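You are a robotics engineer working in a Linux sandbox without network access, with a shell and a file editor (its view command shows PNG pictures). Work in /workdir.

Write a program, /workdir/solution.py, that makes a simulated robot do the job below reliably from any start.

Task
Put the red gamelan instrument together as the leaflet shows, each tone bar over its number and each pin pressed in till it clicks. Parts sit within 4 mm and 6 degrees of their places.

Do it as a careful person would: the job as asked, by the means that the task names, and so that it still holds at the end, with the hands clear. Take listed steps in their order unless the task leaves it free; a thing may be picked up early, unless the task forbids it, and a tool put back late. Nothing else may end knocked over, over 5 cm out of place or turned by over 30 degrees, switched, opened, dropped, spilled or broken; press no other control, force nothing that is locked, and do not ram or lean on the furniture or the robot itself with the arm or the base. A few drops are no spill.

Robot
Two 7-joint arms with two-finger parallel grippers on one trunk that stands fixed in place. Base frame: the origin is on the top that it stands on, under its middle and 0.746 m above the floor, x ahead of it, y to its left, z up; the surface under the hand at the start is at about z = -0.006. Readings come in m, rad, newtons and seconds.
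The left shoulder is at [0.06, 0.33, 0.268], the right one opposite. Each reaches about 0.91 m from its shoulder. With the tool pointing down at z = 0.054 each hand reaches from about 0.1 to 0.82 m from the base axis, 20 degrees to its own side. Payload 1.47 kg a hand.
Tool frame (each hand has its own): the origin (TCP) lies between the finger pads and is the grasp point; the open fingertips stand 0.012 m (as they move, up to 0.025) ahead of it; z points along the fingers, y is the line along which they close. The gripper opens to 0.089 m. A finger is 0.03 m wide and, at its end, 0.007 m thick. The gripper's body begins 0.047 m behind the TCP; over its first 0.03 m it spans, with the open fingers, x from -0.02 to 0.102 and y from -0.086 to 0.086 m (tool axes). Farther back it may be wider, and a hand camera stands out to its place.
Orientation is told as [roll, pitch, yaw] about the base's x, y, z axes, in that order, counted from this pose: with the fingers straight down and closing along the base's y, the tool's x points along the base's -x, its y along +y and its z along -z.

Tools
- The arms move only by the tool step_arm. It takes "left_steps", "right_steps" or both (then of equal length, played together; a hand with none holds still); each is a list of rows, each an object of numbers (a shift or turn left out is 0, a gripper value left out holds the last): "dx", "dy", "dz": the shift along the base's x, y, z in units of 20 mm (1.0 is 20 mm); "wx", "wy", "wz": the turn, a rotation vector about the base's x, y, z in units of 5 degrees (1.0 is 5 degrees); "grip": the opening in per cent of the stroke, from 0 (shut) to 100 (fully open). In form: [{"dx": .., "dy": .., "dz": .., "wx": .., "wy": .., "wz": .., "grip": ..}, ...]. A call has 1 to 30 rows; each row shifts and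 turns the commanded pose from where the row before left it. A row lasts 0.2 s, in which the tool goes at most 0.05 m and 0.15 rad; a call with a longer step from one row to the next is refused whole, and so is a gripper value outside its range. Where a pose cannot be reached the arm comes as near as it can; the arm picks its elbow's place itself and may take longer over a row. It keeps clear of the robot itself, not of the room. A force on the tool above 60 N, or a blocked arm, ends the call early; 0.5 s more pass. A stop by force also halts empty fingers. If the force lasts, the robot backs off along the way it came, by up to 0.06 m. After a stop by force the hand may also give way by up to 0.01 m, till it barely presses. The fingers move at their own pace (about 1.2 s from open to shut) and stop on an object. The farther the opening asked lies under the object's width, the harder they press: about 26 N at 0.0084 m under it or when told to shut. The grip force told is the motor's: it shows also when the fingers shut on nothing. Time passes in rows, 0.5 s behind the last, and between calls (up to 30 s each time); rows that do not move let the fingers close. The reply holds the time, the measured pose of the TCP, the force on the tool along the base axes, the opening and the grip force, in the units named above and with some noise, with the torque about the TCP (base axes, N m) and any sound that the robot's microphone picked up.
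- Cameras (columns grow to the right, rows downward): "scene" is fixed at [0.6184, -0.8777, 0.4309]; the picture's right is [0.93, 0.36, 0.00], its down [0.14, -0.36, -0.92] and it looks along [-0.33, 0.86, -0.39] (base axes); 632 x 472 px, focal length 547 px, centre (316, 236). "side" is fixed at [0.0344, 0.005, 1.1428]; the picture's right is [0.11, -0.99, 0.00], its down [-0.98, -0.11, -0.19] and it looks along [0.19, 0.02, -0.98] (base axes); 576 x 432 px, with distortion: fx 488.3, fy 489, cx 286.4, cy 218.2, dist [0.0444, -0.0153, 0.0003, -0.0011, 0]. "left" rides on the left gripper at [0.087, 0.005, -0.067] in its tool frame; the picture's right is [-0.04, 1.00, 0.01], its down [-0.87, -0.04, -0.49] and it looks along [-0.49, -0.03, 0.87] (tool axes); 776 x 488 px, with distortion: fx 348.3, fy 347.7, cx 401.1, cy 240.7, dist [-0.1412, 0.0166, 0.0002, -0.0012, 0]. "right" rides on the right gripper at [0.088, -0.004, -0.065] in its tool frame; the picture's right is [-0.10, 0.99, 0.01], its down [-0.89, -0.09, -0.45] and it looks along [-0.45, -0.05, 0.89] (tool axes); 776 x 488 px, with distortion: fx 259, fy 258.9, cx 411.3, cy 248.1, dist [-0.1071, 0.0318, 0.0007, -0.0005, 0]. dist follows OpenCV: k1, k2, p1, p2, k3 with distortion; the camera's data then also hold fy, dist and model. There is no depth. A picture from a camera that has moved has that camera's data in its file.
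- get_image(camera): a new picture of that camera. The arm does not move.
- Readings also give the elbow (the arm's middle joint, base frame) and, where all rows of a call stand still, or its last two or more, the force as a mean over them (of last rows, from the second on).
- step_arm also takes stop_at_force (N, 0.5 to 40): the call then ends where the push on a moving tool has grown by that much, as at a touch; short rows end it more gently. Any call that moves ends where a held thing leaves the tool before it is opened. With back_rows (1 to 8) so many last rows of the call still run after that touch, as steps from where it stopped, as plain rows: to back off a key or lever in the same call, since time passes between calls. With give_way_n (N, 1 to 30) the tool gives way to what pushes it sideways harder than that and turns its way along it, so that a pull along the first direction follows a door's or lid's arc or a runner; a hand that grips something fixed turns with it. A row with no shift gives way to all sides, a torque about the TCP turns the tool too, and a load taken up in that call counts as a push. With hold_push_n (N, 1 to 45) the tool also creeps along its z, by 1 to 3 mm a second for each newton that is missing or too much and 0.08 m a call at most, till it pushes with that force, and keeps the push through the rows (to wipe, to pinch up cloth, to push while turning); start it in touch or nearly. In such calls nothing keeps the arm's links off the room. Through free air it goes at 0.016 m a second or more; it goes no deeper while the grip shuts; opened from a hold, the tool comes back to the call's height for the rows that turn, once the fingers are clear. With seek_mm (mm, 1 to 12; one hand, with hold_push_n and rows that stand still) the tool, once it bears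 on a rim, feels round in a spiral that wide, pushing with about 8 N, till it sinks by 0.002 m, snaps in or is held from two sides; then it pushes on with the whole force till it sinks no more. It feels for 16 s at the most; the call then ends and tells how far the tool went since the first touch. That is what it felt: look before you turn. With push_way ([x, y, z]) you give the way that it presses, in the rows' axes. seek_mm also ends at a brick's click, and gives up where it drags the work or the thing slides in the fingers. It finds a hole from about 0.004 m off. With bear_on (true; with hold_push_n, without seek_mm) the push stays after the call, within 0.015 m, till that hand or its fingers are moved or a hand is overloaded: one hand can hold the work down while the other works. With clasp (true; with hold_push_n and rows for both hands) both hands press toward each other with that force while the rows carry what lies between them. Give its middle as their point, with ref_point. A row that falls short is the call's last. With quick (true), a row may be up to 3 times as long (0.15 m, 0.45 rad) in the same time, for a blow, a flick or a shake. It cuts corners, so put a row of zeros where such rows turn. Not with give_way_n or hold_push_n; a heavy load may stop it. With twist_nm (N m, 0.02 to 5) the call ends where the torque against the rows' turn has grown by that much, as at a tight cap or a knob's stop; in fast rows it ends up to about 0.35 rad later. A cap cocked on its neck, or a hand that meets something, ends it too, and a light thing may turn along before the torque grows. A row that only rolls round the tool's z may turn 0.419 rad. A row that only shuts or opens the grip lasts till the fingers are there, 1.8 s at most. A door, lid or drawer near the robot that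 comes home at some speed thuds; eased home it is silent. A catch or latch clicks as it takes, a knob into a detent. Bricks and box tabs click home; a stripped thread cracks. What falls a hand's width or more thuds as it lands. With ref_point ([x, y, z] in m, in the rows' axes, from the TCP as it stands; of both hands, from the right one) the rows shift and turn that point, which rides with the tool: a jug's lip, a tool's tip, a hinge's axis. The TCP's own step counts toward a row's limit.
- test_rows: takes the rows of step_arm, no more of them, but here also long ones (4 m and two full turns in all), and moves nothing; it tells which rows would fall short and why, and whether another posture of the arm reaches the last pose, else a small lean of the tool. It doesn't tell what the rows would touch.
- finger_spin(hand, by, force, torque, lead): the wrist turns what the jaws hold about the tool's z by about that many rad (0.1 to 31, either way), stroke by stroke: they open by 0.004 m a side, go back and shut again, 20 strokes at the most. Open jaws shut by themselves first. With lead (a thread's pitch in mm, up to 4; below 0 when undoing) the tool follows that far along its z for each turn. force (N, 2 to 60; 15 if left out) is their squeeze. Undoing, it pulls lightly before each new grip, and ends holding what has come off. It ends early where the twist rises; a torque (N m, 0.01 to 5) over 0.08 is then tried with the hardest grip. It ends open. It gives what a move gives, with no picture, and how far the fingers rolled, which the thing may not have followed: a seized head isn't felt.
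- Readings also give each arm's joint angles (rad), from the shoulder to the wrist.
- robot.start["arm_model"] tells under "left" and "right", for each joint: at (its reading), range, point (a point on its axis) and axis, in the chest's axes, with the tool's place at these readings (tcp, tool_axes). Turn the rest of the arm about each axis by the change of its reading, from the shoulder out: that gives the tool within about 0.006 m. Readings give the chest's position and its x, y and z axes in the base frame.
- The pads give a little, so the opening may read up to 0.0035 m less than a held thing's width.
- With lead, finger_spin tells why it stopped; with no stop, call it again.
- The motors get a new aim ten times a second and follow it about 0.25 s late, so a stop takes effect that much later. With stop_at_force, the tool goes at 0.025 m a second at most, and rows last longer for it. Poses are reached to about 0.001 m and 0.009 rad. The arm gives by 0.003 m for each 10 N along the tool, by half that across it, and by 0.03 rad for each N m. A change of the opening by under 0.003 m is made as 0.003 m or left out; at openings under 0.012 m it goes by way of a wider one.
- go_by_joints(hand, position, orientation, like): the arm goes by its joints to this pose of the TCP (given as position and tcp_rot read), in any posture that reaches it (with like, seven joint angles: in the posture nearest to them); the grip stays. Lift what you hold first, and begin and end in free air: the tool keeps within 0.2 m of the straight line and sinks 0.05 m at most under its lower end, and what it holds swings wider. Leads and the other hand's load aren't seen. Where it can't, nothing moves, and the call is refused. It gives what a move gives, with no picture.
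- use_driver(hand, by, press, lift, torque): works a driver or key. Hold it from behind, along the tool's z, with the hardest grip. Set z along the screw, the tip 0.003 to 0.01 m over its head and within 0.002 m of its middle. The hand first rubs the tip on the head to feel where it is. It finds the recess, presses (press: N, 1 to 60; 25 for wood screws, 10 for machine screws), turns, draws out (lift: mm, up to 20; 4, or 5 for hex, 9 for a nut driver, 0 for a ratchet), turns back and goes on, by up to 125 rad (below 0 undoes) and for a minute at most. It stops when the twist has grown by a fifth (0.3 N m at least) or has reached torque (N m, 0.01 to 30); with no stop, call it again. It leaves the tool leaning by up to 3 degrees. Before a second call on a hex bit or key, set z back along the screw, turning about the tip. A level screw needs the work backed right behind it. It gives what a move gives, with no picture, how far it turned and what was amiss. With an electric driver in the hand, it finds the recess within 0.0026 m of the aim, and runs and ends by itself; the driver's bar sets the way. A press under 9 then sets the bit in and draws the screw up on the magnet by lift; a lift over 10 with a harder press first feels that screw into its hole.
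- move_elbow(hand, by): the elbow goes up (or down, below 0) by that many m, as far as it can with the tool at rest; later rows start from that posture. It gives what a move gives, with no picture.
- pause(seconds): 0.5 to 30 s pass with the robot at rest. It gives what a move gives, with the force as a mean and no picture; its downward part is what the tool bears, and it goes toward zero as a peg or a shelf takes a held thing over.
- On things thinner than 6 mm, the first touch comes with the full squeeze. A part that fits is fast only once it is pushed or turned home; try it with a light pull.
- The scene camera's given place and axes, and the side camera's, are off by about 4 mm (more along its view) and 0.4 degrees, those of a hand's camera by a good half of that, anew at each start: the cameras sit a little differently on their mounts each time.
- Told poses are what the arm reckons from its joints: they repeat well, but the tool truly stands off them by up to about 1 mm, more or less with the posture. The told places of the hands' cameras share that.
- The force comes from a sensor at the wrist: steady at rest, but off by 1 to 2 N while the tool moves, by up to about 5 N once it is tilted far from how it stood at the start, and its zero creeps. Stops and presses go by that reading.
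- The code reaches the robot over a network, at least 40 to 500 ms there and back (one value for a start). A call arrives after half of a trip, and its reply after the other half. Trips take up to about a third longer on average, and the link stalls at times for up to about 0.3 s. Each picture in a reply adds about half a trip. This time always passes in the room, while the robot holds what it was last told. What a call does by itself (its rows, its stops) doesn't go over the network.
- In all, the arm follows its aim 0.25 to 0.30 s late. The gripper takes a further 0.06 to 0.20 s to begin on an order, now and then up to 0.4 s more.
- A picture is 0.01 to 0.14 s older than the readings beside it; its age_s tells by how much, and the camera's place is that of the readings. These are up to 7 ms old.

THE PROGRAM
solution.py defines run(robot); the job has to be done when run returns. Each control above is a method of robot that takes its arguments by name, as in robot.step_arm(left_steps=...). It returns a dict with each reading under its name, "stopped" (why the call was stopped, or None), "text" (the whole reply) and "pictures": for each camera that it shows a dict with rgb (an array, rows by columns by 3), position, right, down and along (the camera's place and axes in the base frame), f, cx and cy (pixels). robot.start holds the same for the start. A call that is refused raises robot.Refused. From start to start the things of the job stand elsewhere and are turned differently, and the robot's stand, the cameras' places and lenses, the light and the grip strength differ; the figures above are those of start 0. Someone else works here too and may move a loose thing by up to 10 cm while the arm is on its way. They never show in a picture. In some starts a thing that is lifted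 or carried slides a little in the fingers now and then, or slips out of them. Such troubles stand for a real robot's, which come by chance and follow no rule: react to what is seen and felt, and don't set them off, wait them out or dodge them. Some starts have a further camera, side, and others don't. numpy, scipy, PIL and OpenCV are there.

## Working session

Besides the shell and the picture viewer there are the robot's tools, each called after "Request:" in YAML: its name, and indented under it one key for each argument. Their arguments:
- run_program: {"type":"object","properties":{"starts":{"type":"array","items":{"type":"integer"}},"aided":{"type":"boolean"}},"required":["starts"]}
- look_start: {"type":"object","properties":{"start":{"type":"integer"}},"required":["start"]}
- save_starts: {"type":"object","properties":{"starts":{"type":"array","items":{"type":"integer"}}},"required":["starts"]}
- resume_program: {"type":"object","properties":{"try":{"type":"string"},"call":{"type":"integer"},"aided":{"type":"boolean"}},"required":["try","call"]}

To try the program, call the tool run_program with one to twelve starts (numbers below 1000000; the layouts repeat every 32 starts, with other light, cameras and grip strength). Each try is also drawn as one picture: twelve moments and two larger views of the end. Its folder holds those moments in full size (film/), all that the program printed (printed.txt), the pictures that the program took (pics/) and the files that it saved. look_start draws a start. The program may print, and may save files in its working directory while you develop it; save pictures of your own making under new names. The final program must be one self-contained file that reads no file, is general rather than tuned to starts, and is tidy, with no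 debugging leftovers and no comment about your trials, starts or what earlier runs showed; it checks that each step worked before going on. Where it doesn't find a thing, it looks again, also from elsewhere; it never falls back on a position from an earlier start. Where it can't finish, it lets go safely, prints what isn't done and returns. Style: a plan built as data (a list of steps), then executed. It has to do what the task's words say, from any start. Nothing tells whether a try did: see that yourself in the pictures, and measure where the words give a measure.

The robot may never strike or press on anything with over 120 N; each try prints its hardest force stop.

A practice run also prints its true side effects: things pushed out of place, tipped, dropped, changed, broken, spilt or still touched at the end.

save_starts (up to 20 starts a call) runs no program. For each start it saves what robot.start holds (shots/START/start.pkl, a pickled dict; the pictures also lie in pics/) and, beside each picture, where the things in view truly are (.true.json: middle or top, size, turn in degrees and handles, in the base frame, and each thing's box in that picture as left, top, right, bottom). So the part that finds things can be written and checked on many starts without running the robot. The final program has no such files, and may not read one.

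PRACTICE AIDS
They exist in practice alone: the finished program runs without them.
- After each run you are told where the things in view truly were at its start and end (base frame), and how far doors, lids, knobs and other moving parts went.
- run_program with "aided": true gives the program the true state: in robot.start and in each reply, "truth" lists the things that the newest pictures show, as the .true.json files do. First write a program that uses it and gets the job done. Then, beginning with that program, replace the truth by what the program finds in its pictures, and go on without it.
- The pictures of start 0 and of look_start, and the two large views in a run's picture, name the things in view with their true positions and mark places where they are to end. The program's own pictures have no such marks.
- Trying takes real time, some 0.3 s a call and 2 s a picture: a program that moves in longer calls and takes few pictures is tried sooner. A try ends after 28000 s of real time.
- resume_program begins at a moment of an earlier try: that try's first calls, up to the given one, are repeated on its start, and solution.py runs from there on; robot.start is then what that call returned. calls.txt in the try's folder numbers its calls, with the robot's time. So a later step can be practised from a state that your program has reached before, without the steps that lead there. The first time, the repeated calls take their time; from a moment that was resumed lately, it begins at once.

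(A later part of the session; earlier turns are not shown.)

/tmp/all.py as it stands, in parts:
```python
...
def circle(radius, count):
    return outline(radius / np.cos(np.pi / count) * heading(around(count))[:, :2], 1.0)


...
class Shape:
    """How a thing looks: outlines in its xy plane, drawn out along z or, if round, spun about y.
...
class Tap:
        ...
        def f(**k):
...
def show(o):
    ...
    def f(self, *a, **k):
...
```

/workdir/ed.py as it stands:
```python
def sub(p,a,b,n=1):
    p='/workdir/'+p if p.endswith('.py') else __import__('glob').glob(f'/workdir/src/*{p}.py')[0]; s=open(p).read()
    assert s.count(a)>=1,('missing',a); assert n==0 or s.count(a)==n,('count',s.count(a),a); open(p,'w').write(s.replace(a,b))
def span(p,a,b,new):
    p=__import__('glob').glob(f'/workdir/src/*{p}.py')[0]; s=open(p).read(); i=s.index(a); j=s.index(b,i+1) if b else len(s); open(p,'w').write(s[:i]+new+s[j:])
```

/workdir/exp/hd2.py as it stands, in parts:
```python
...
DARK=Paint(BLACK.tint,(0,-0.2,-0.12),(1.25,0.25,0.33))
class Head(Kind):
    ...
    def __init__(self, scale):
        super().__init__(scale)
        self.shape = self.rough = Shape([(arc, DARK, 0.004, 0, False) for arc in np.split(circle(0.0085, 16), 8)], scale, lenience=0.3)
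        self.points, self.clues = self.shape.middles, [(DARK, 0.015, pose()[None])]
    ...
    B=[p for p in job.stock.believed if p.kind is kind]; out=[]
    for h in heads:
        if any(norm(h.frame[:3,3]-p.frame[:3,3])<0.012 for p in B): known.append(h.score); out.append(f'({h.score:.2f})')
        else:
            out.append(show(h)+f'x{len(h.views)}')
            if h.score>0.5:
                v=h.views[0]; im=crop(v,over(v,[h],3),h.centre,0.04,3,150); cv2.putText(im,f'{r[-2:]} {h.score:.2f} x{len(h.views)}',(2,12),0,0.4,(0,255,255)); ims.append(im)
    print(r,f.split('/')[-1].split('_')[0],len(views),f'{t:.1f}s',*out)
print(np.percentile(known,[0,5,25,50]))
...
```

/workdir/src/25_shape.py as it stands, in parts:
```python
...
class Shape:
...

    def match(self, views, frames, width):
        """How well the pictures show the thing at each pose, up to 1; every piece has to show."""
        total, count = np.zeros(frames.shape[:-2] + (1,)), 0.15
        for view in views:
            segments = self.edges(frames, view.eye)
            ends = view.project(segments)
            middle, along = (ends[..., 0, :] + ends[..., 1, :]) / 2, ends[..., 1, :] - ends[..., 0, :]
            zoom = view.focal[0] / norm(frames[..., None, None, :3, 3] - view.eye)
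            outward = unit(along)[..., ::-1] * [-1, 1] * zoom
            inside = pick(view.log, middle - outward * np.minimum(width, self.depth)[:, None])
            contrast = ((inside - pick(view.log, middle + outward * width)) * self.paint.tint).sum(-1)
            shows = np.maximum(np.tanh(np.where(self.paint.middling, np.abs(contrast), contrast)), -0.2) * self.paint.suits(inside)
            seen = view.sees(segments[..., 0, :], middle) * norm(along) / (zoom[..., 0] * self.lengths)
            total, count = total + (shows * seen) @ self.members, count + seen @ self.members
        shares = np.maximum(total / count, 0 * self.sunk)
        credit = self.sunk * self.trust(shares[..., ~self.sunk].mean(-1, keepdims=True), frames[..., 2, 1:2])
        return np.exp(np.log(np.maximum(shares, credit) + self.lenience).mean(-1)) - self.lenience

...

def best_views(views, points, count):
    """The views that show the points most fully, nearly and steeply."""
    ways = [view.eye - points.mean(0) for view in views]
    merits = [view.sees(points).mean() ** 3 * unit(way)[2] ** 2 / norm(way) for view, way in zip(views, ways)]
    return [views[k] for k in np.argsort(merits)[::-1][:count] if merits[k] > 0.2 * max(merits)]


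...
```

View /workdir/v/a.png

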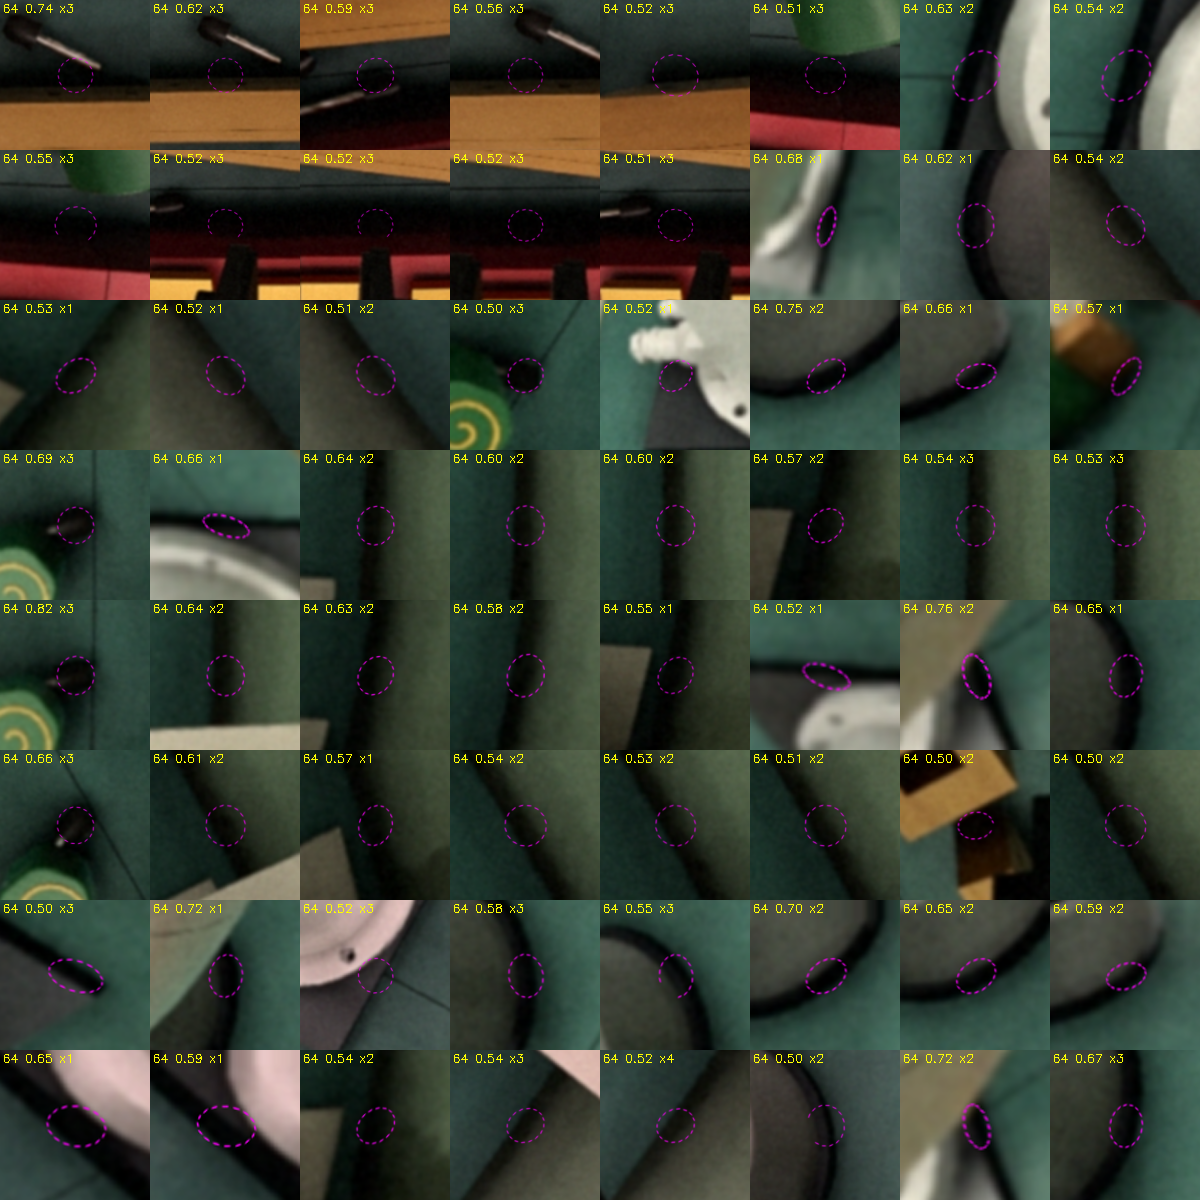

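```bash
cd /workdir && cat > /tmp/e.py <<'E'
from ed import *
sub('shape','''    def match(self, views, frames, width):
        """How well the pictures show the thing at each pose, up to 1; every piece has to show."""
''','''    def shares(self, views, frames, width):
        """How well the pictures show each piece at each pose, up to 1."""
''')
sub('shape','''        shares = np.maximum(total / count, 0 * self.sunk)
''','''        return np.maximum(total / count, 0 * self.sunk)

    def match(self, views, frames, width):
        """The same for the whole thing; every piece has to show."""
        shares = self.shares(views, frames, width)
''')
sub('shape','''def best_views(''','''class Blob(Shape):
    """A round patch. Unlike a band of shadow, it stands out along each of its diameters."""

    def __init__(self, radius, paint, scale):
        rim = circle(radius, 16)
        super().__init__([(rim[k::8], paint, radius / 2, 0, False) for k in range(8)], scale)

    def match(self, views, frames, width):
        shares = self.shares(views, frames, max(width, 0.4 * self.radius))
        return 0.7 * shares.min(-1) + 0.3 * shares.mean(-1)


def best_views(''')
E
PYTHONPATH=. python3 /tmp/e.py
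python3 - <<'E'
s=open('/workdir/exp/hd2.py').read()
s=s.replace("Shape([(arc, DARK, 0.004, 0, False) for arc in np.split(circle(0.0085, 16), 8)], scale, lenience=0.3)","Blob(0.0085,DARK,scale)")
s=s.replace("    for h in heads:\n","    for h in heads:\n        if len(h.views)<3: continue\n").replace("if h.score>0.5","if h.score>0.45")
s=s.replace("    print(r,f.split","    if out: print(r,f.split")
open('/workdir/exp/hd2.py','w').write(s)
E
./py exp/hd2.py 026_start64,026_start74 3 2>&1 | sed 's/\.[0-9][0-9] / /g;s/  */ /g' | cut -c1-200
```

```text
026_start64 e79 3 0.8s (0.72) <head [481 -73 10.32] 0.61>x3 <head [476 137 -5.8 ] 0.46>x3 <head [479 -31 6.42] 0.46>x3 <head [432.2 16 76.47] 0.46>x3 <head [421 34 0.55] 0.45>x3 <head [487 -51 53.31] 
026_start64 e93 3 0.3s (0.82)
026_start64 e106 3 0.2s (0.80)
026_start64 e114 3 0.4s (0.45) <head [418 2 35.53] 0.44>x3 <head [ 404 -203 -3.16] 0.43>x3
026_start64 e120 16 1.1s <head [579 345 -0.19] 0.48>x3 (0.45)
026_start64 e138 3 0.2s <head [-20 334 12.51] 0.44>x3
026_start64 e141 3 0.4s <head [576.5 344 -1.3 ] 0.60>x3 <head [754 390 0.21] 0.41>x3 <head [498 143 0.87] 0.41>x3
026_start64 e144 3 0.3s <head [576 343 8.15] 0.74>x3 <head [489 153 11.66] 0.42>x3
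026_start64 e147 3 0.2s <head [235 111.1 2.19] 0.40>x3
026_start64 e150 3 0.3s <head [575 343 0.77] 0.58>x3 <head [400 265 1.99] 0.51>x3 <head [146 279 1.97] 0.47>x3 <head [480 207 13.13] 0.41>x3
026_start64 e171 3 0.2s <head [ 92 -261 11.55] 0.40>x3
026_start64 e192 16 1.1s <head [ 737 -193.3 38.59] 0.45>x3 <head [ 765.7 -230 1.06] 0.43>x4
026_start74 e61 3 0.3s (0.89) (0.74) <head [505 -30 32.82] 0.60>x3
026_start74 e80 3 0.3s <head [506 -31 38.46] 0.66>x3 (0.64) (0.54) <head [ 475 -187 1.27] 0.42>x3
026_start74 e96 3 0.2s (0.61)
026_start74 e112 3 0.2s (0.74)
026_start74 e120 3 0.2s <head [ -9 300 27.17] 0.58>x3
026_start74 e123 3 0.2s <head [504 -27 37.65] 0.70>x3
026_start74 e126 16 1.1s <head [504 -25 33. ] 0.57>x4
026_start74 e129 3 0.3s <head [ -8 300 27.74] 0.55>x3 <head [-21 313 5.98] 0.41>x3
026_start74 e135 3 0.3s <head [504.4 -26 33.4 ] 0.61>x3 <head [507 -24 7.92] 0.44>x3
026_start74 e145 3 0.2s <head [504 -26 36.21] 0.73>x3
026_start74 e148 16 0.9s <head [503 -25 32.12] 0.70>x4
026_start74 e151 3 0.2s <head [504 -26 30.94] 0.70>x3
026_start74 e154 16 0.9s <head [502 -25 36.88] 0.67>x4 <head [385 263 -3.25] 0.54>x3 <head [529 297 74.6 ] 0.41>x4
026_start74 e160 3 0.2s <head [505 -24.3 30.7 ] 0.68>x3 <head [ 444 -185 5.2 ] 0.41>x3
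026_start74 e168 3 0.2s <head [522 -23 40.34] 0.72>x3
026_start74 e177 16 1.0s <head [526 -22 28.13] 0.53>x4
026_start74 e195 3 0.2s <head [384 266.4 -0.14] 0.57>x3 <head [493 224 29.6 ] 0.54>x3
[0 0 0 0.72]
```

```bash
cd /workdir && ./lg 026_start69 566 625 150 | grep -v "trough_drift"; sed -n 1,25p src/10_arm.py
```

```text
[566 1294s] r go p [536.5 -150.2 200.1] F [0. 0.8 -0.4] w 0.0
[568 1297s] r st [3.5 -68.8 -24. ] p [539.6 -219. 175.8] F [0.3 0.4 -0.3] w 0.0
[570 1300s] r st [-21.7 -68.8 -8.1] p [518. -287.1 167.9] F [0.2 0.1 -0.4] w 0.0
[571 1300s] take_stock e113 pin 0.07 -> <pin [496.4 -170.5 5.7] 0.92> (0.9s)
[571 1300s] choose e114 <pin [496.4 -170.5 5.7] 0.92> -> Way(1.5 left use 1 c 0.0 w 5 o 17) (1.6s)
[571 1300s] >> pick_up e115 <pin [496.4 -170.5 5.7] 0.92> Way(1.5 left use 1 c 0.0 w 5 o 17)
[572 1305s] r st [0. 0. 12.2] p [518.3 -286.9 179.9] F [0.1 0.3 -0.7] w 0.0
[573 1307s] r go p [214.8 -484.8 559.5] F [-0.2 0.6 -0.7] w 0.0
[574 1310s] l go p [542.8 330. 414.8] F [0. 0.8 -1.1] w 58.8
[575 1312s] l go p [483.7 -173.5 179.6] F [-0.1 0.3 -0.9] w 58.8
[576 1314s] l st [0 0 0] p [485.6 -173.8 180.3] F [-0.1 0.8 -1. ] w 16.3
[577 1320s] l st [-0.2 0.1 -106.2] sf=6.0 p [485.3 -173.4 74.2] F [-0.1 0.8 -1. ] w 16.3
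[579 1324s] l st [0.1 -0.3 -50.1] sf=4.0 p [485.3 -173.7 23.9] F [0.2 0.5 -0.4] w 16.3 TOUCH
[580 1326s] l st [0 0 0] p [485.2 -173.7 23.7] F [-0.1 0.6 -1. ] w 4.4
[581 1328s] l st [0. 0. 30.] sf=40 p [485. -173.3 54.2] F [0.1 0.5 -1.3] w 4.4
[582 1330s] l st [0. 0. 125.9] p [485.1 -173. 178.8] F [-0.2 0.9 -1.3] w 4.4
[582 1330s] >> hand_over e116 left
[583 1330s] REFUSED go_by_joints left [0.86, 0.72, 0.01, 1.16, -0.01, 1.26, 1.16] [0.87, -0.06, 0.0, 2.61, -0.15, -0.12, -0.55] it found no way there;
[584 1333s] l st [0.6 6.4 0.3] p [485.5 -166.9 180.9] F [-0.3 1. -1.1] w 4.4
[585 1335s] l st [-10.5 14.7 -1.2] p [475. -152.7 178.6] F [0. 0.8 -1.2] w 4.4
[586 1337s] l st [-22.1 22.2 2.2] p [453.4 -130.2 180.4] F [0.1 0.9 -1.3] w 4.4
[587 1338s] l st [-33.7 28.2 1.5] p [420.1 -101.7 182.3] F [-0.1 0.7 -1. ] w 4.4
[588 1340s] l st [-44. 34.6 0.8] p [378.9 -64.9 184.6] F [2.9 3.4 -0.5] w 4.4
[589 1342s] r st [0 0 0] p [215.3 -485.3 559.3] F [-0.6 -0.1 -1.1] w 26.6
[590 1345s] r go p [371.9 -159.9 218.8] F [0.1 0.1 -1.1] w 26.6
[591 1347s] r st [26. 34.5 -9.4] p [397.7 -124.8 209.4] F [-0.1 -0.1 -0.7] w 26.6
[592 1349s] r st [2.6 25.3 -15.1] sf=4.0 p [396.2 -109.4 196.7] F [-2.6 -2.2 -2.6] w 27.8 stopped: stopped in row 6 (right hand): the force on the too
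[593 1350s] r st [0 0 0] p [399.4 -106.8 198. ] F [1. 0.2 -0.2] w 26.6
[594 1354s] r st [-3.8 -43.1 25.1] sf=20 p [396.2 -149.7 223.6] F [-0.3 0.1 -0.7] w 26.6
[594 1354s] !! hand_over e116 the right hand did not get hold of the pin
[594 1354s] !! carry_out e108 the right hand did not get hold of the pin
[595 1355s] l st [0 0 0] p [389.1 -51.4 176.2] F [17.3 18.8 -6.8] w 4.4
[595 1355s] >> set_down e117 left
[596 1358s] l st [0. 0. 8.3] p [383.4 -63.8 189.1] F [7.5 3.7 -2.9] w 4.4
[597 1360s] r go p [215.2 -485.4 560.8] F [0.4 1.4 -0.5] w 26.6
[598 1362s] l go p [159.8 -25.5 180.5] F [-0.2 1. -1. ] w 4.4
[599 1369s] l st [0.2 0.5 -146.7] sf=6.0 p [159.9 -25.4 33. ] F [-0.2 0.8 -1.2] w 4.4
[600 1371s] l st [0.1 0.4 -49.2] sf=3 p [159.6 -25. 27.4] F [0. 0.9 -1.2] w 4.4 TOUCH
[601 1373s] l st [0 0 0] p [159.6 -25.2 27.3] F [0. 0.9 -1.1] w 14.1
[602 1375s] l st [0. 0. 30.] sf=20 p [160. -25. 57.4] F [-0.2 0.8 -1.3] w 14.1
[603 1377s] l st [0. 0. 122.7] p [160. -24.3 180.6] F [-0.1 1. -0.9] w 14.1
[603 1377s] >> carry_out e118 press in the pin of tone bar 7
[604 1380s] l go p [309.4 197.4 365.2] F [-0.4 0.9 -1.3] w 14.1
[605 1382s] l go p [214.1 486. 560.4] F [-0.4 1. -0.9] w 14.1
[606 1384s] r go p [327.5 -395.8 515.4] F [0. 0.6 -0.4] w 26.6
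[607 1387s] r go p [222.2 29.2 185.1] F [0.7 1.2 -0.4] w 26.6
[609 1389s] r st [-35.6 -59.4 6. ] p [187.1 -30.8 191.2] F [0.4 1. -0.1] w 26.6
[611 1393s] r st [21.6 -78.9 -1.2] p [208.2 -108.5 189.5] F [0.4 0.7 -0.3] w 26.6
[612 1393s] take_stock e119 pin 0.07 -> <pin [156.8 -38.6 5.7] 0.92> (1.3s)
[612 1393s] choose e120 <pin [156.8 -38.6 5.7] 0.92> -> Way(1.5 left use 1 c 0.0 w 5 o 17) (1.8s)
[612 1393s] >> pick_up e121 <pin [156.8 -38.6 5.7] 0.92> Way(1.5 left use 1 c 0.0 w 5 o 17)
[613 1400s] r go p [214.6 -485.7 560.6] F [-0.2 0.8 -0.7] w 26.6
[614 1402s] l go p [358. 294.3 457.5] F [-0.1 1.1 -1.2] w 14.1
[615 1405s] l go p [158.3 -27.2 179.5] F [-0.3 0.8 -1.3] w 14.1
[616 1407s] l st [0 0 0] p [159.8 -27.4 179.9] F [-0.1 1. -0.9] w 16.6
[617 1412s] l st [-0.4 -0.1 -105.8] sf=6.0 p [159.2 -27.4 74.8] F [-0.2 0.9 -0.8] w 16.6
[619 1416s] l st [0.2 -0.1 -50.7] sf=4.0 p [159.5 -27.2 23.7] F [-0.2 1. -0.9] w 16.6 TOUCH
[620 1418s] l st [0 0 0] p [159.5 -27.2 23.8] F [-0.1 1.1 -0.9] w 4.4
[621 1420s] l st [0. 0. 30.] sf=40 p [159.5 -27.4 53.8] F [-0.2 1. -1.2] w 4.4
[622 1422s] l st [0. 0. 126.3] p [159.6 -26.9 179.9] F [-0.4 0.9 -1.2] w 4.4
[622 1422s] >> hand_over e122 left
[623 1425s] l go p [296.3 -66.6 183. ] F [0. 1. -1.2] w 4.4
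[624 1428s] r go p [295.3 -159.2 219.6] F [0.2 -0.1 -0.5] w 26.6
[625 1430s] r st [1.6 17.2 -10.1] p [296.4 -142.1 209.9] F [0.1 0. -0.6] w 26.6
# --------------------------------------------------------------------------
# The robot's body
# --------------------------------------------------------------------------

TOOL_DOWN = np.diag([-1.0, 1.0, -1.0])
STROKE = 0.089
FINGER_HALF = 0.0155
MAST = np.array([[0.01, 0, z, 0.052] for z in (0.015, 0.05)] + [[x, 0, 0.1, 0.032] for x in (-0.07, -0.025, 0.02, 0.055)]
                + [[0.002 - 0.28 * h, 0, 0.13 + h, 0.028] for h in np.arange(0, 0.9, 0.04)])


def tip_reach(opening):
    """How far the fingertips stand ahead of the TCP; the fingers swing on 55 mm links."""
    return np.sqrt(0.055 ** 2 - (opening / 2 - 0.009) ** 2) - 0.0299


def hand_boxes(opening, margin):
    """Convex pieces of the fingers and the palm, in the tool frame."""
    half, tip, wide = opening / 2, tip_reach(opening), (-FINGER_HALF - margin, FINGER_HALF + margin)
    root = box(wide, (half - margin, half + 0.013 + 2 * margin), [tip - 0.04])
    finger = np.concatenate([root, box(wide, (half - margin, half + 0.008 + margin), [tip + margin])])
    link = np.concatenate([root, box(wide, (0, 0.06 + 0.6 * half + margin), (-0.042 - 0.3 * half, -0.075))])
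    return [finger, link, finger * [1, -1, 1], link * [1, -1, 1], box((-0.027, 0.038), (-0.056, 0.056), (-0.044, -0.15))]
```

```bash
cd /workdir && grep -A30 "^592" runs/026_start69/texts.txt | head -24 | cut -c1-200; grep "^59[0-8] \|^623\|^575" runs/026_start69/joints.txt; sed -n 62,140p src/10_arm.py; grep -h REFUSED runs/02[3456]*/log.txt | cut -d' ' -f5-19 | sort | head -60
```

```text
592 time: 1349.3
left_position: [0.3677, -0.0707, 0.1782]
left_tcp_rot: [-0.461, 0.534, 1.45]
left_contact_force: [-11.0, -5.4, -3.6]
left_moment: [0.22, -0.94, 0.64]
left_gripper_width: 0.0044
left_gripper_force: 25.6
left_joint angles: [0.929, -0.054, -0.005, 2.615, 0.033, -0.108, -0.674]
left_elbow: [0.0821, 0.3012, 0.5628]
right_position: [0.3962, -0.1094, 0.1967]
right_tcp_rot: [-0.985, 0.419, -2.957]
right_contact_force: [-2.6, -2.2, -2.6]
right_moment: [0.33, -0.19, -0.23]
right_gripper_width: 0.0278
right_gripper_force: 1.2
right_joint angles: [0.061, -0.25, 0.075, 2.649, 1.346, 1.065, -1.203]
right_elbow: [0.0381, -0.327, 0.5649]
right joints allow a turn about the tool's z of: [4.189, -1.745]
chest position: [-0.0004, -0.0001, 0.2678]
chest axes: [[1.0, 0.0, 0.0003], [0.0, 1.0, 0.0003], [-0.0003, -0.0003, 1.0]]
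stops so far: 1, the hardest at 88 N
stopped in row 6 (right hand): the force on the tool passed its limit at 88 N (the readings are from after the stop) (hand on the other arm); the commanded pose is now the measured one
593 time: 1350.5
left_position: [0.3748, -0.0684, 0.1818]
575 left -0.042 -0.007 0.063 1.531 -0.044 1.545 0.36 0.869 0.723 0.0 1.143 -0.0 1.275 1.152 0.867 0.721 0.009 1.148 -0.012 1.276 1.159 0.583 0.02 2.1
590 right -0.719 -0.51 -0.028 1.482 -0.019 2.166 -1.969 -0.044 -0.451 0.0 2.759 1.217 1.16 -1.133 -0.031 -0.454 -0.012 2.759 1.211 1.155 -1.127 0.225 0.048 3.3
597 right -0.009 -0.33 -0.007 2.646 1.208 1.171 -1.148 -0.786 -0.503 0.0 1.476 0.0 2.169 -1.148 -0.735 -0.506 -0.024 1.477 -0.014 2.166 -1.127 0.144 0.077 2.6
598 left 1.096 -0.089 -0.159 2.608 0.131 -0.082 -0.754 1.295 -0.28 0.0 2.474 0.0 0.948 -0.516 1.26 -0.281 0.037 2.475 0.009 0.946 -0.52 0.293 0.017 2.3
623 left 1.213 -0.269 0.082 2.463 0.026 0.955 -0.518 1.041 -0.218 0.0 2.724 0.047 -0.005 -0.552 1.07 -0.218 -0.033 2.728 0.03 -0.012 -0.543 0.254 0.02 2.8
def ball_gap(a, b):
    """The least gap between two sets of balls."""
    a, b = a[..., :, None, :], b[..., None, :, :]
    return (norm(a[..., :3] - b[..., :3]) - a[..., 3] - b[..., 3]).min((-1, -2))


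class Arm:
    """Kinematics and bulk of one arm. Postures come in stacks of shape (n, 7)."""

    def __init__(self, name, start):
        model, chest = start["arm_model"][name], np.array(start["chest position"])
        self.at, self.range = np.array(model["at"]), np.array(model["range"])
        self.points, self.axes = np.array(model["point"]) + chest, unit(model["axis"])
        tool_axes = np.array(model["tool_axes"])
        self.tool = pose(axes(tool_axes[2], tool_axes[0]), np.array(model["tcp"]) + chest)
        self.sense = np.sign(self.axes[0, 2])
        self.shoulder = self.points[0]
        self.column = np.array([[*self.shoulder[:2], z, 0.056] for z in np.arange(0, 0.29, 0.04)])
        plate, flange = box((-0.077, 0.077), (-0.067, 0.067), (-0.03, 0.001)), circle(0.064, 16) + [0.014 * EZ, 0 * EZ]
        self.foot = [Solid(corners.reshape(-1, 3) + [*self.shoulder[:2], 0]) for corners in (plate, flange)]
        self.berth = np.concatenate([self.column, [[*self.shoulder, 0.125]]])

    def chain(self, q):
        """The tool's pose, and each joint's point and axis."""
        link, points, joint_axes = np.tile(np.eye(4), (len(q), 1, 1)), [], []
        for point, axis, angle in zip(self.points, self.axes, (q - self.at).T):
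            points.append(carry(link, point))
            joint_axes.append(link[:, :3, :3] @ axis)
            rot = turn(axis, angle)
            link = link @ pose(rot, point - rot @ point)
        return link @ self.tool, np.stack(points, 1), np.stack(joint_axes, 1)

    def solve(self, goals, seed=None):
        """Elbow-up postures for the tool poses, and which of them are good."""
        if seed is None:
            wrist = carry(goals, -0.25 * EZ) - self.shoulder
            q = np.tile([0, -0.1, 0, 2.0, 0, 1.1, 0], (len(goals), 1)).astype(float)
            q[:, 0] = self.sense * np.arctan2(wrist[:, 1], wrist[:, 0])
        else:
            q = np.array(np.broadcast_to(seed, (len(goals), 7)))
        moving, todo = [0, 1, 3, 4, 5], np.arange(len(q))
        for _ in range(30):
            tool, points, joint_axes = self.chain(q[todo])
            tcp, z = tool[:, None, :3, 3], tool[:, None, :3, 2]
            error = np.concatenate([goals[todo, :3, 3] - tcp[:, 0], 0.3 * (goals[todo, :3, 2] - z[:, 0])], 1)
            jac = np.concatenate([np.cross(joint_axes, tcp - points), 0.3 * np.cross(joint_axes, z)], 2)[:, moving]
            step = np.linalg.solve(jac @ jac.transpose(0, 2, 1) + 1e-4 * np.eye(5), jac @ error[..., None])[..., 0]
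            q[np.ix_(todo, moving)] += step / np.maximum(1, np.abs(step).max(1, keepdims=True) / 0.35)
            q[:, :6] = np.clip(q[:, :6], self.range[:6, 0] + 0.03, self.range[:6, 1] - 0.03)
            todo = todo[norm(error) > 2e-4]
            if not len(todo):
                break
        tool, _, joint_axes = self.chain(q)
        have, want = tool[:, :3, 0], goals[:, :3, 0]
        q[:, 6] += np.arctan2(np.sum(np.cross(have, want) * joint_axes[:, 6], 1), np.sum(have * want, 1))
        if seed is None:
            q[:, 6] = (q[:, 6] + np.pi) % (2 * np.pi) - np.pi
        good = (np.abs(q[:, 6]) < self.range[6, 1] - 0.12) & (q[:, 3] > 0.55)
        good &= (np.abs(q[:, 5]) > 0.3) | (np.abs(q[:, 4]) < 0.2)
        good[todo] = False
        return q, good

    def outreach(self, q):
        """How far the wrist stands out from the first joint's axis; near that axis, a pose leaves the posture open."""
        return np.sum((self.chain(q)[1][:, 4] - self.shoulder) * heading(self.sense * q[:, 0]), 1)

    def link_balls(self, q):
        """Balls that cover the links; the first five are the upper arm's."""
        _, p, a = self.chain(q)
        upper, fore = p[:, 2] - p[:, 1], self.sense * a[:, 4]
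        balls = [(p[:, 1] + 0.06 * a[:, 1], 0.06), (p[:, 1] + 0.2 * upper + 0.065 * a[:, 1], 0.055),
                 (p[:, 1] + 0.4 * upper + 0.03 * a[:, 1], 0.075), (p[:, 1] + 0.62 * upper, 0.055),
                 (p[:, 1] + 0.82 * upper - 0.015 * a[:, 3], 0.055), (p[:, 3], 0.06), (p[:, 3] - 0.06 * a[:, 3], 0.055),
                 (p[:, 4] - 0.26 * fore - 0.04 * a[:, 3], 0.065), (p[:, 4] - 0.18 * fore, 0.05),
                 (p[:, 4] - 0.1 * fore - 0.02 * a[:, 5], 0.06), (p[:, 4], 0.055), (p[:, 4] - 0.045 * a[:, 5], 0.05),
                 (p[:, 6] - 0.09 * self.sense * a[:, 6], 0.055)]
        return np.stack([np.c_[centre, np.full(len(q), radius)] for centre, radius in balls], 1)


left [-0.41, -0.42, -0.02, 2.61, -0.02, 0.95, -0.53] [0.07, -1.37, 0.0, 3.1, 0.53, 1.64, -2.54]
left [-0.47, -0.5, -0.02, 1.48, -0.01, 2.17, -1.6] [-1.04, -1.11, -0.02, 1.97, 0.46, 1.97, -2.03]
left [-0.77, -0.5, -0.0, 1.48, -0.0, 2.17, 0.8] [0.22, 0.09, 0.0, 2.03, -0.05, 1.0, 1.81]
left [0.6, 1.22, 1.53, 0.36, -1.36, 1.86, -0.36] [0.38, -0.12, 0.77, 1.71, -0.66, 1.7, -0.8]
left [0.6, 1.22, 1.53, 0.36, -1.36, 1.86, -0.36] [0.56, 0.54, 0.77, 1.19, -0.63, 1.47, -1.05]
left [0.67, 0.7, 0.1, 1.16, -0.06, 1.28, -2.09] [0.86, -0.02, 0.0, 2.41, 1.52, 0.35, 0.92]
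left [0.86, 0.72, 0.01, 1.16, -0.01, 1.26, 1.16] [0.87, -0.06, 0.0, 2.61, -0.15, -0.12, -0.55]
left [0.88, 1.1, 0.06, 0.56, 0.02, 1.33, -2.04] [0.87, -0.01, 0.0, 2.42, 1.89, 0.35, 0.55]
left [0.9, 0.07, 0.13, 2.04, -0.01, 1.03, 1.9] [1.67, -0.03, 0.0, 1.93, -0.33, 1.45, 2.21]
left [1.12, -0.0, 0.27, 2.2, -0.0, 0.94, -1.3] [0.97, -0.09, 0.13, 2.38, 0.73, 0.67, 0.09]
left [1.32, -0.05, 0.08, 2.26, 0.01, 0.93, -1.86] [0.85, -0.02, 0.0, 2.4, 1.16, 0.4, 1.5]
right [-0.72, -0.51, -0.03, 1.48, -0.02, 2.17, -1.97] [0.54, 0.08, 0.0, 1.97, -0.05, 1.16, -1.42]
right [0.13, -0.08, 0.03, 1.55, -0.05, 1.86, -2.0] [1.18, 0.52, 0.0, 1.43, 0.2, 1.57, -1.93]
right [0.27, 0.19, 0.04, 1.96, -0.01, 0.98, 0.58] [0.92, -0.04, 0.0, 2.55, 0.07, -0.02, -0.71]
right [0.57, -0.04, 0.37, 2.55, 0.25, -0.02, -0.86] [1.16, -0.75, 0.0, 2.83, 0.0, 1.06, -2.41]
right [0.6, 0.26, 0.0, 1.87, -0.0, 1.01, 2.1] [0.92, -0.07, 0.0, 2.55, 0.13, 0.04, -0.7]
right [0.79, 1.05, 0.05, 0.61, -0.05, 1.48, -1.55] [0.78, -0.0, 0.0, 2.39, 1.44, 0.52, 1.12]
right [0.85, 0.92, 0.08, 0.9, -0.21, 1.17, -2.41] [0.82, -0.04, 0.0, 2.44, 1.73, 0.43, 0.72]
right [0.96, 0.19, 0.07, 1.76, 0.21, 1.45, -1.53] [1.16, 0.61, 0.0, 1.33, 0.22, 1.63, -1.94]
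right [0.99, -0.82, -0.27, 2.74, 0.06, 1.7, -2.73] [1.37, 0.21, 0.0, 1.82, 0.36, 1.48, -1.75]
right [1.36, -0.09, 0.08, 2.26, 0.18, 0.87, -1.07] [1.13, 0.02, 0.04, 1.68, -0.04, 1.05, -1.54]
right [1.37, -0.16, 0.18, 2.24, 0.09, 1.15, -1.05] [0.51, -0.37, 0.0, 2.57, 1.53, 0.45, 0.83]
right [1.4, -0.03, 0.1, 2.25, 0.01, 0.92, -1.28] [1.12, -0.39, 0.05, 2.31, 1.07, 0.66, -0.16]
{'hand': 'left', 'position': [0.09101085238522733, -0.12239452835050633, 0.2023796233525422], 'like': [1.6498655900888413, 0.12305533049191923, 0.0, 1.964620169595648, -0.31550836615422206, 1.2785353486757551, 1.1123762277447025], 'orientation':
{'hand': 'left', 'position': [0.0964529202474369, -0.12178041268291226, 0.20481821528886998], 'like': [1.6286720130557921, 0.11208185961827406, 0.0, 1.9688656739630999, -0.29677062406071375, 1.2716473894587417, 1.0847928633154922], 'orientation':
{'hand': 'left', 'position': [0.2905678474432611, 0.12222708401958587, 0.17616772516174037], 'like': [0.6593209770713061, -0.9412153822834063, 0.0, 3.1290500000000003, 0.6596105803430209, 0.44481286344834264, -1.0479711095433033], 'orientation':
{'hand': 'right', 'position': [0.18573679559321143, 0.27154006388307483, 0.16960650037698005], 'like': [1.2973010945197578, 0.3093399778611127, 0.0, 1.9819880583637197, 0.8469022658066017, 0.5134889744591145, 1.7627543079184615], 'orientation':
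{'hand': 'right', 'position': [0.3821344268304959, 0.06830373654415298, 0.17265023383330363], 'like': [0.8458225463731269, -0.012983464905839426, 0.0, 2.41423905524168, 1.6602745559660894, 0.38764885014092865, 0.7841153148966776], 'orientation':
```

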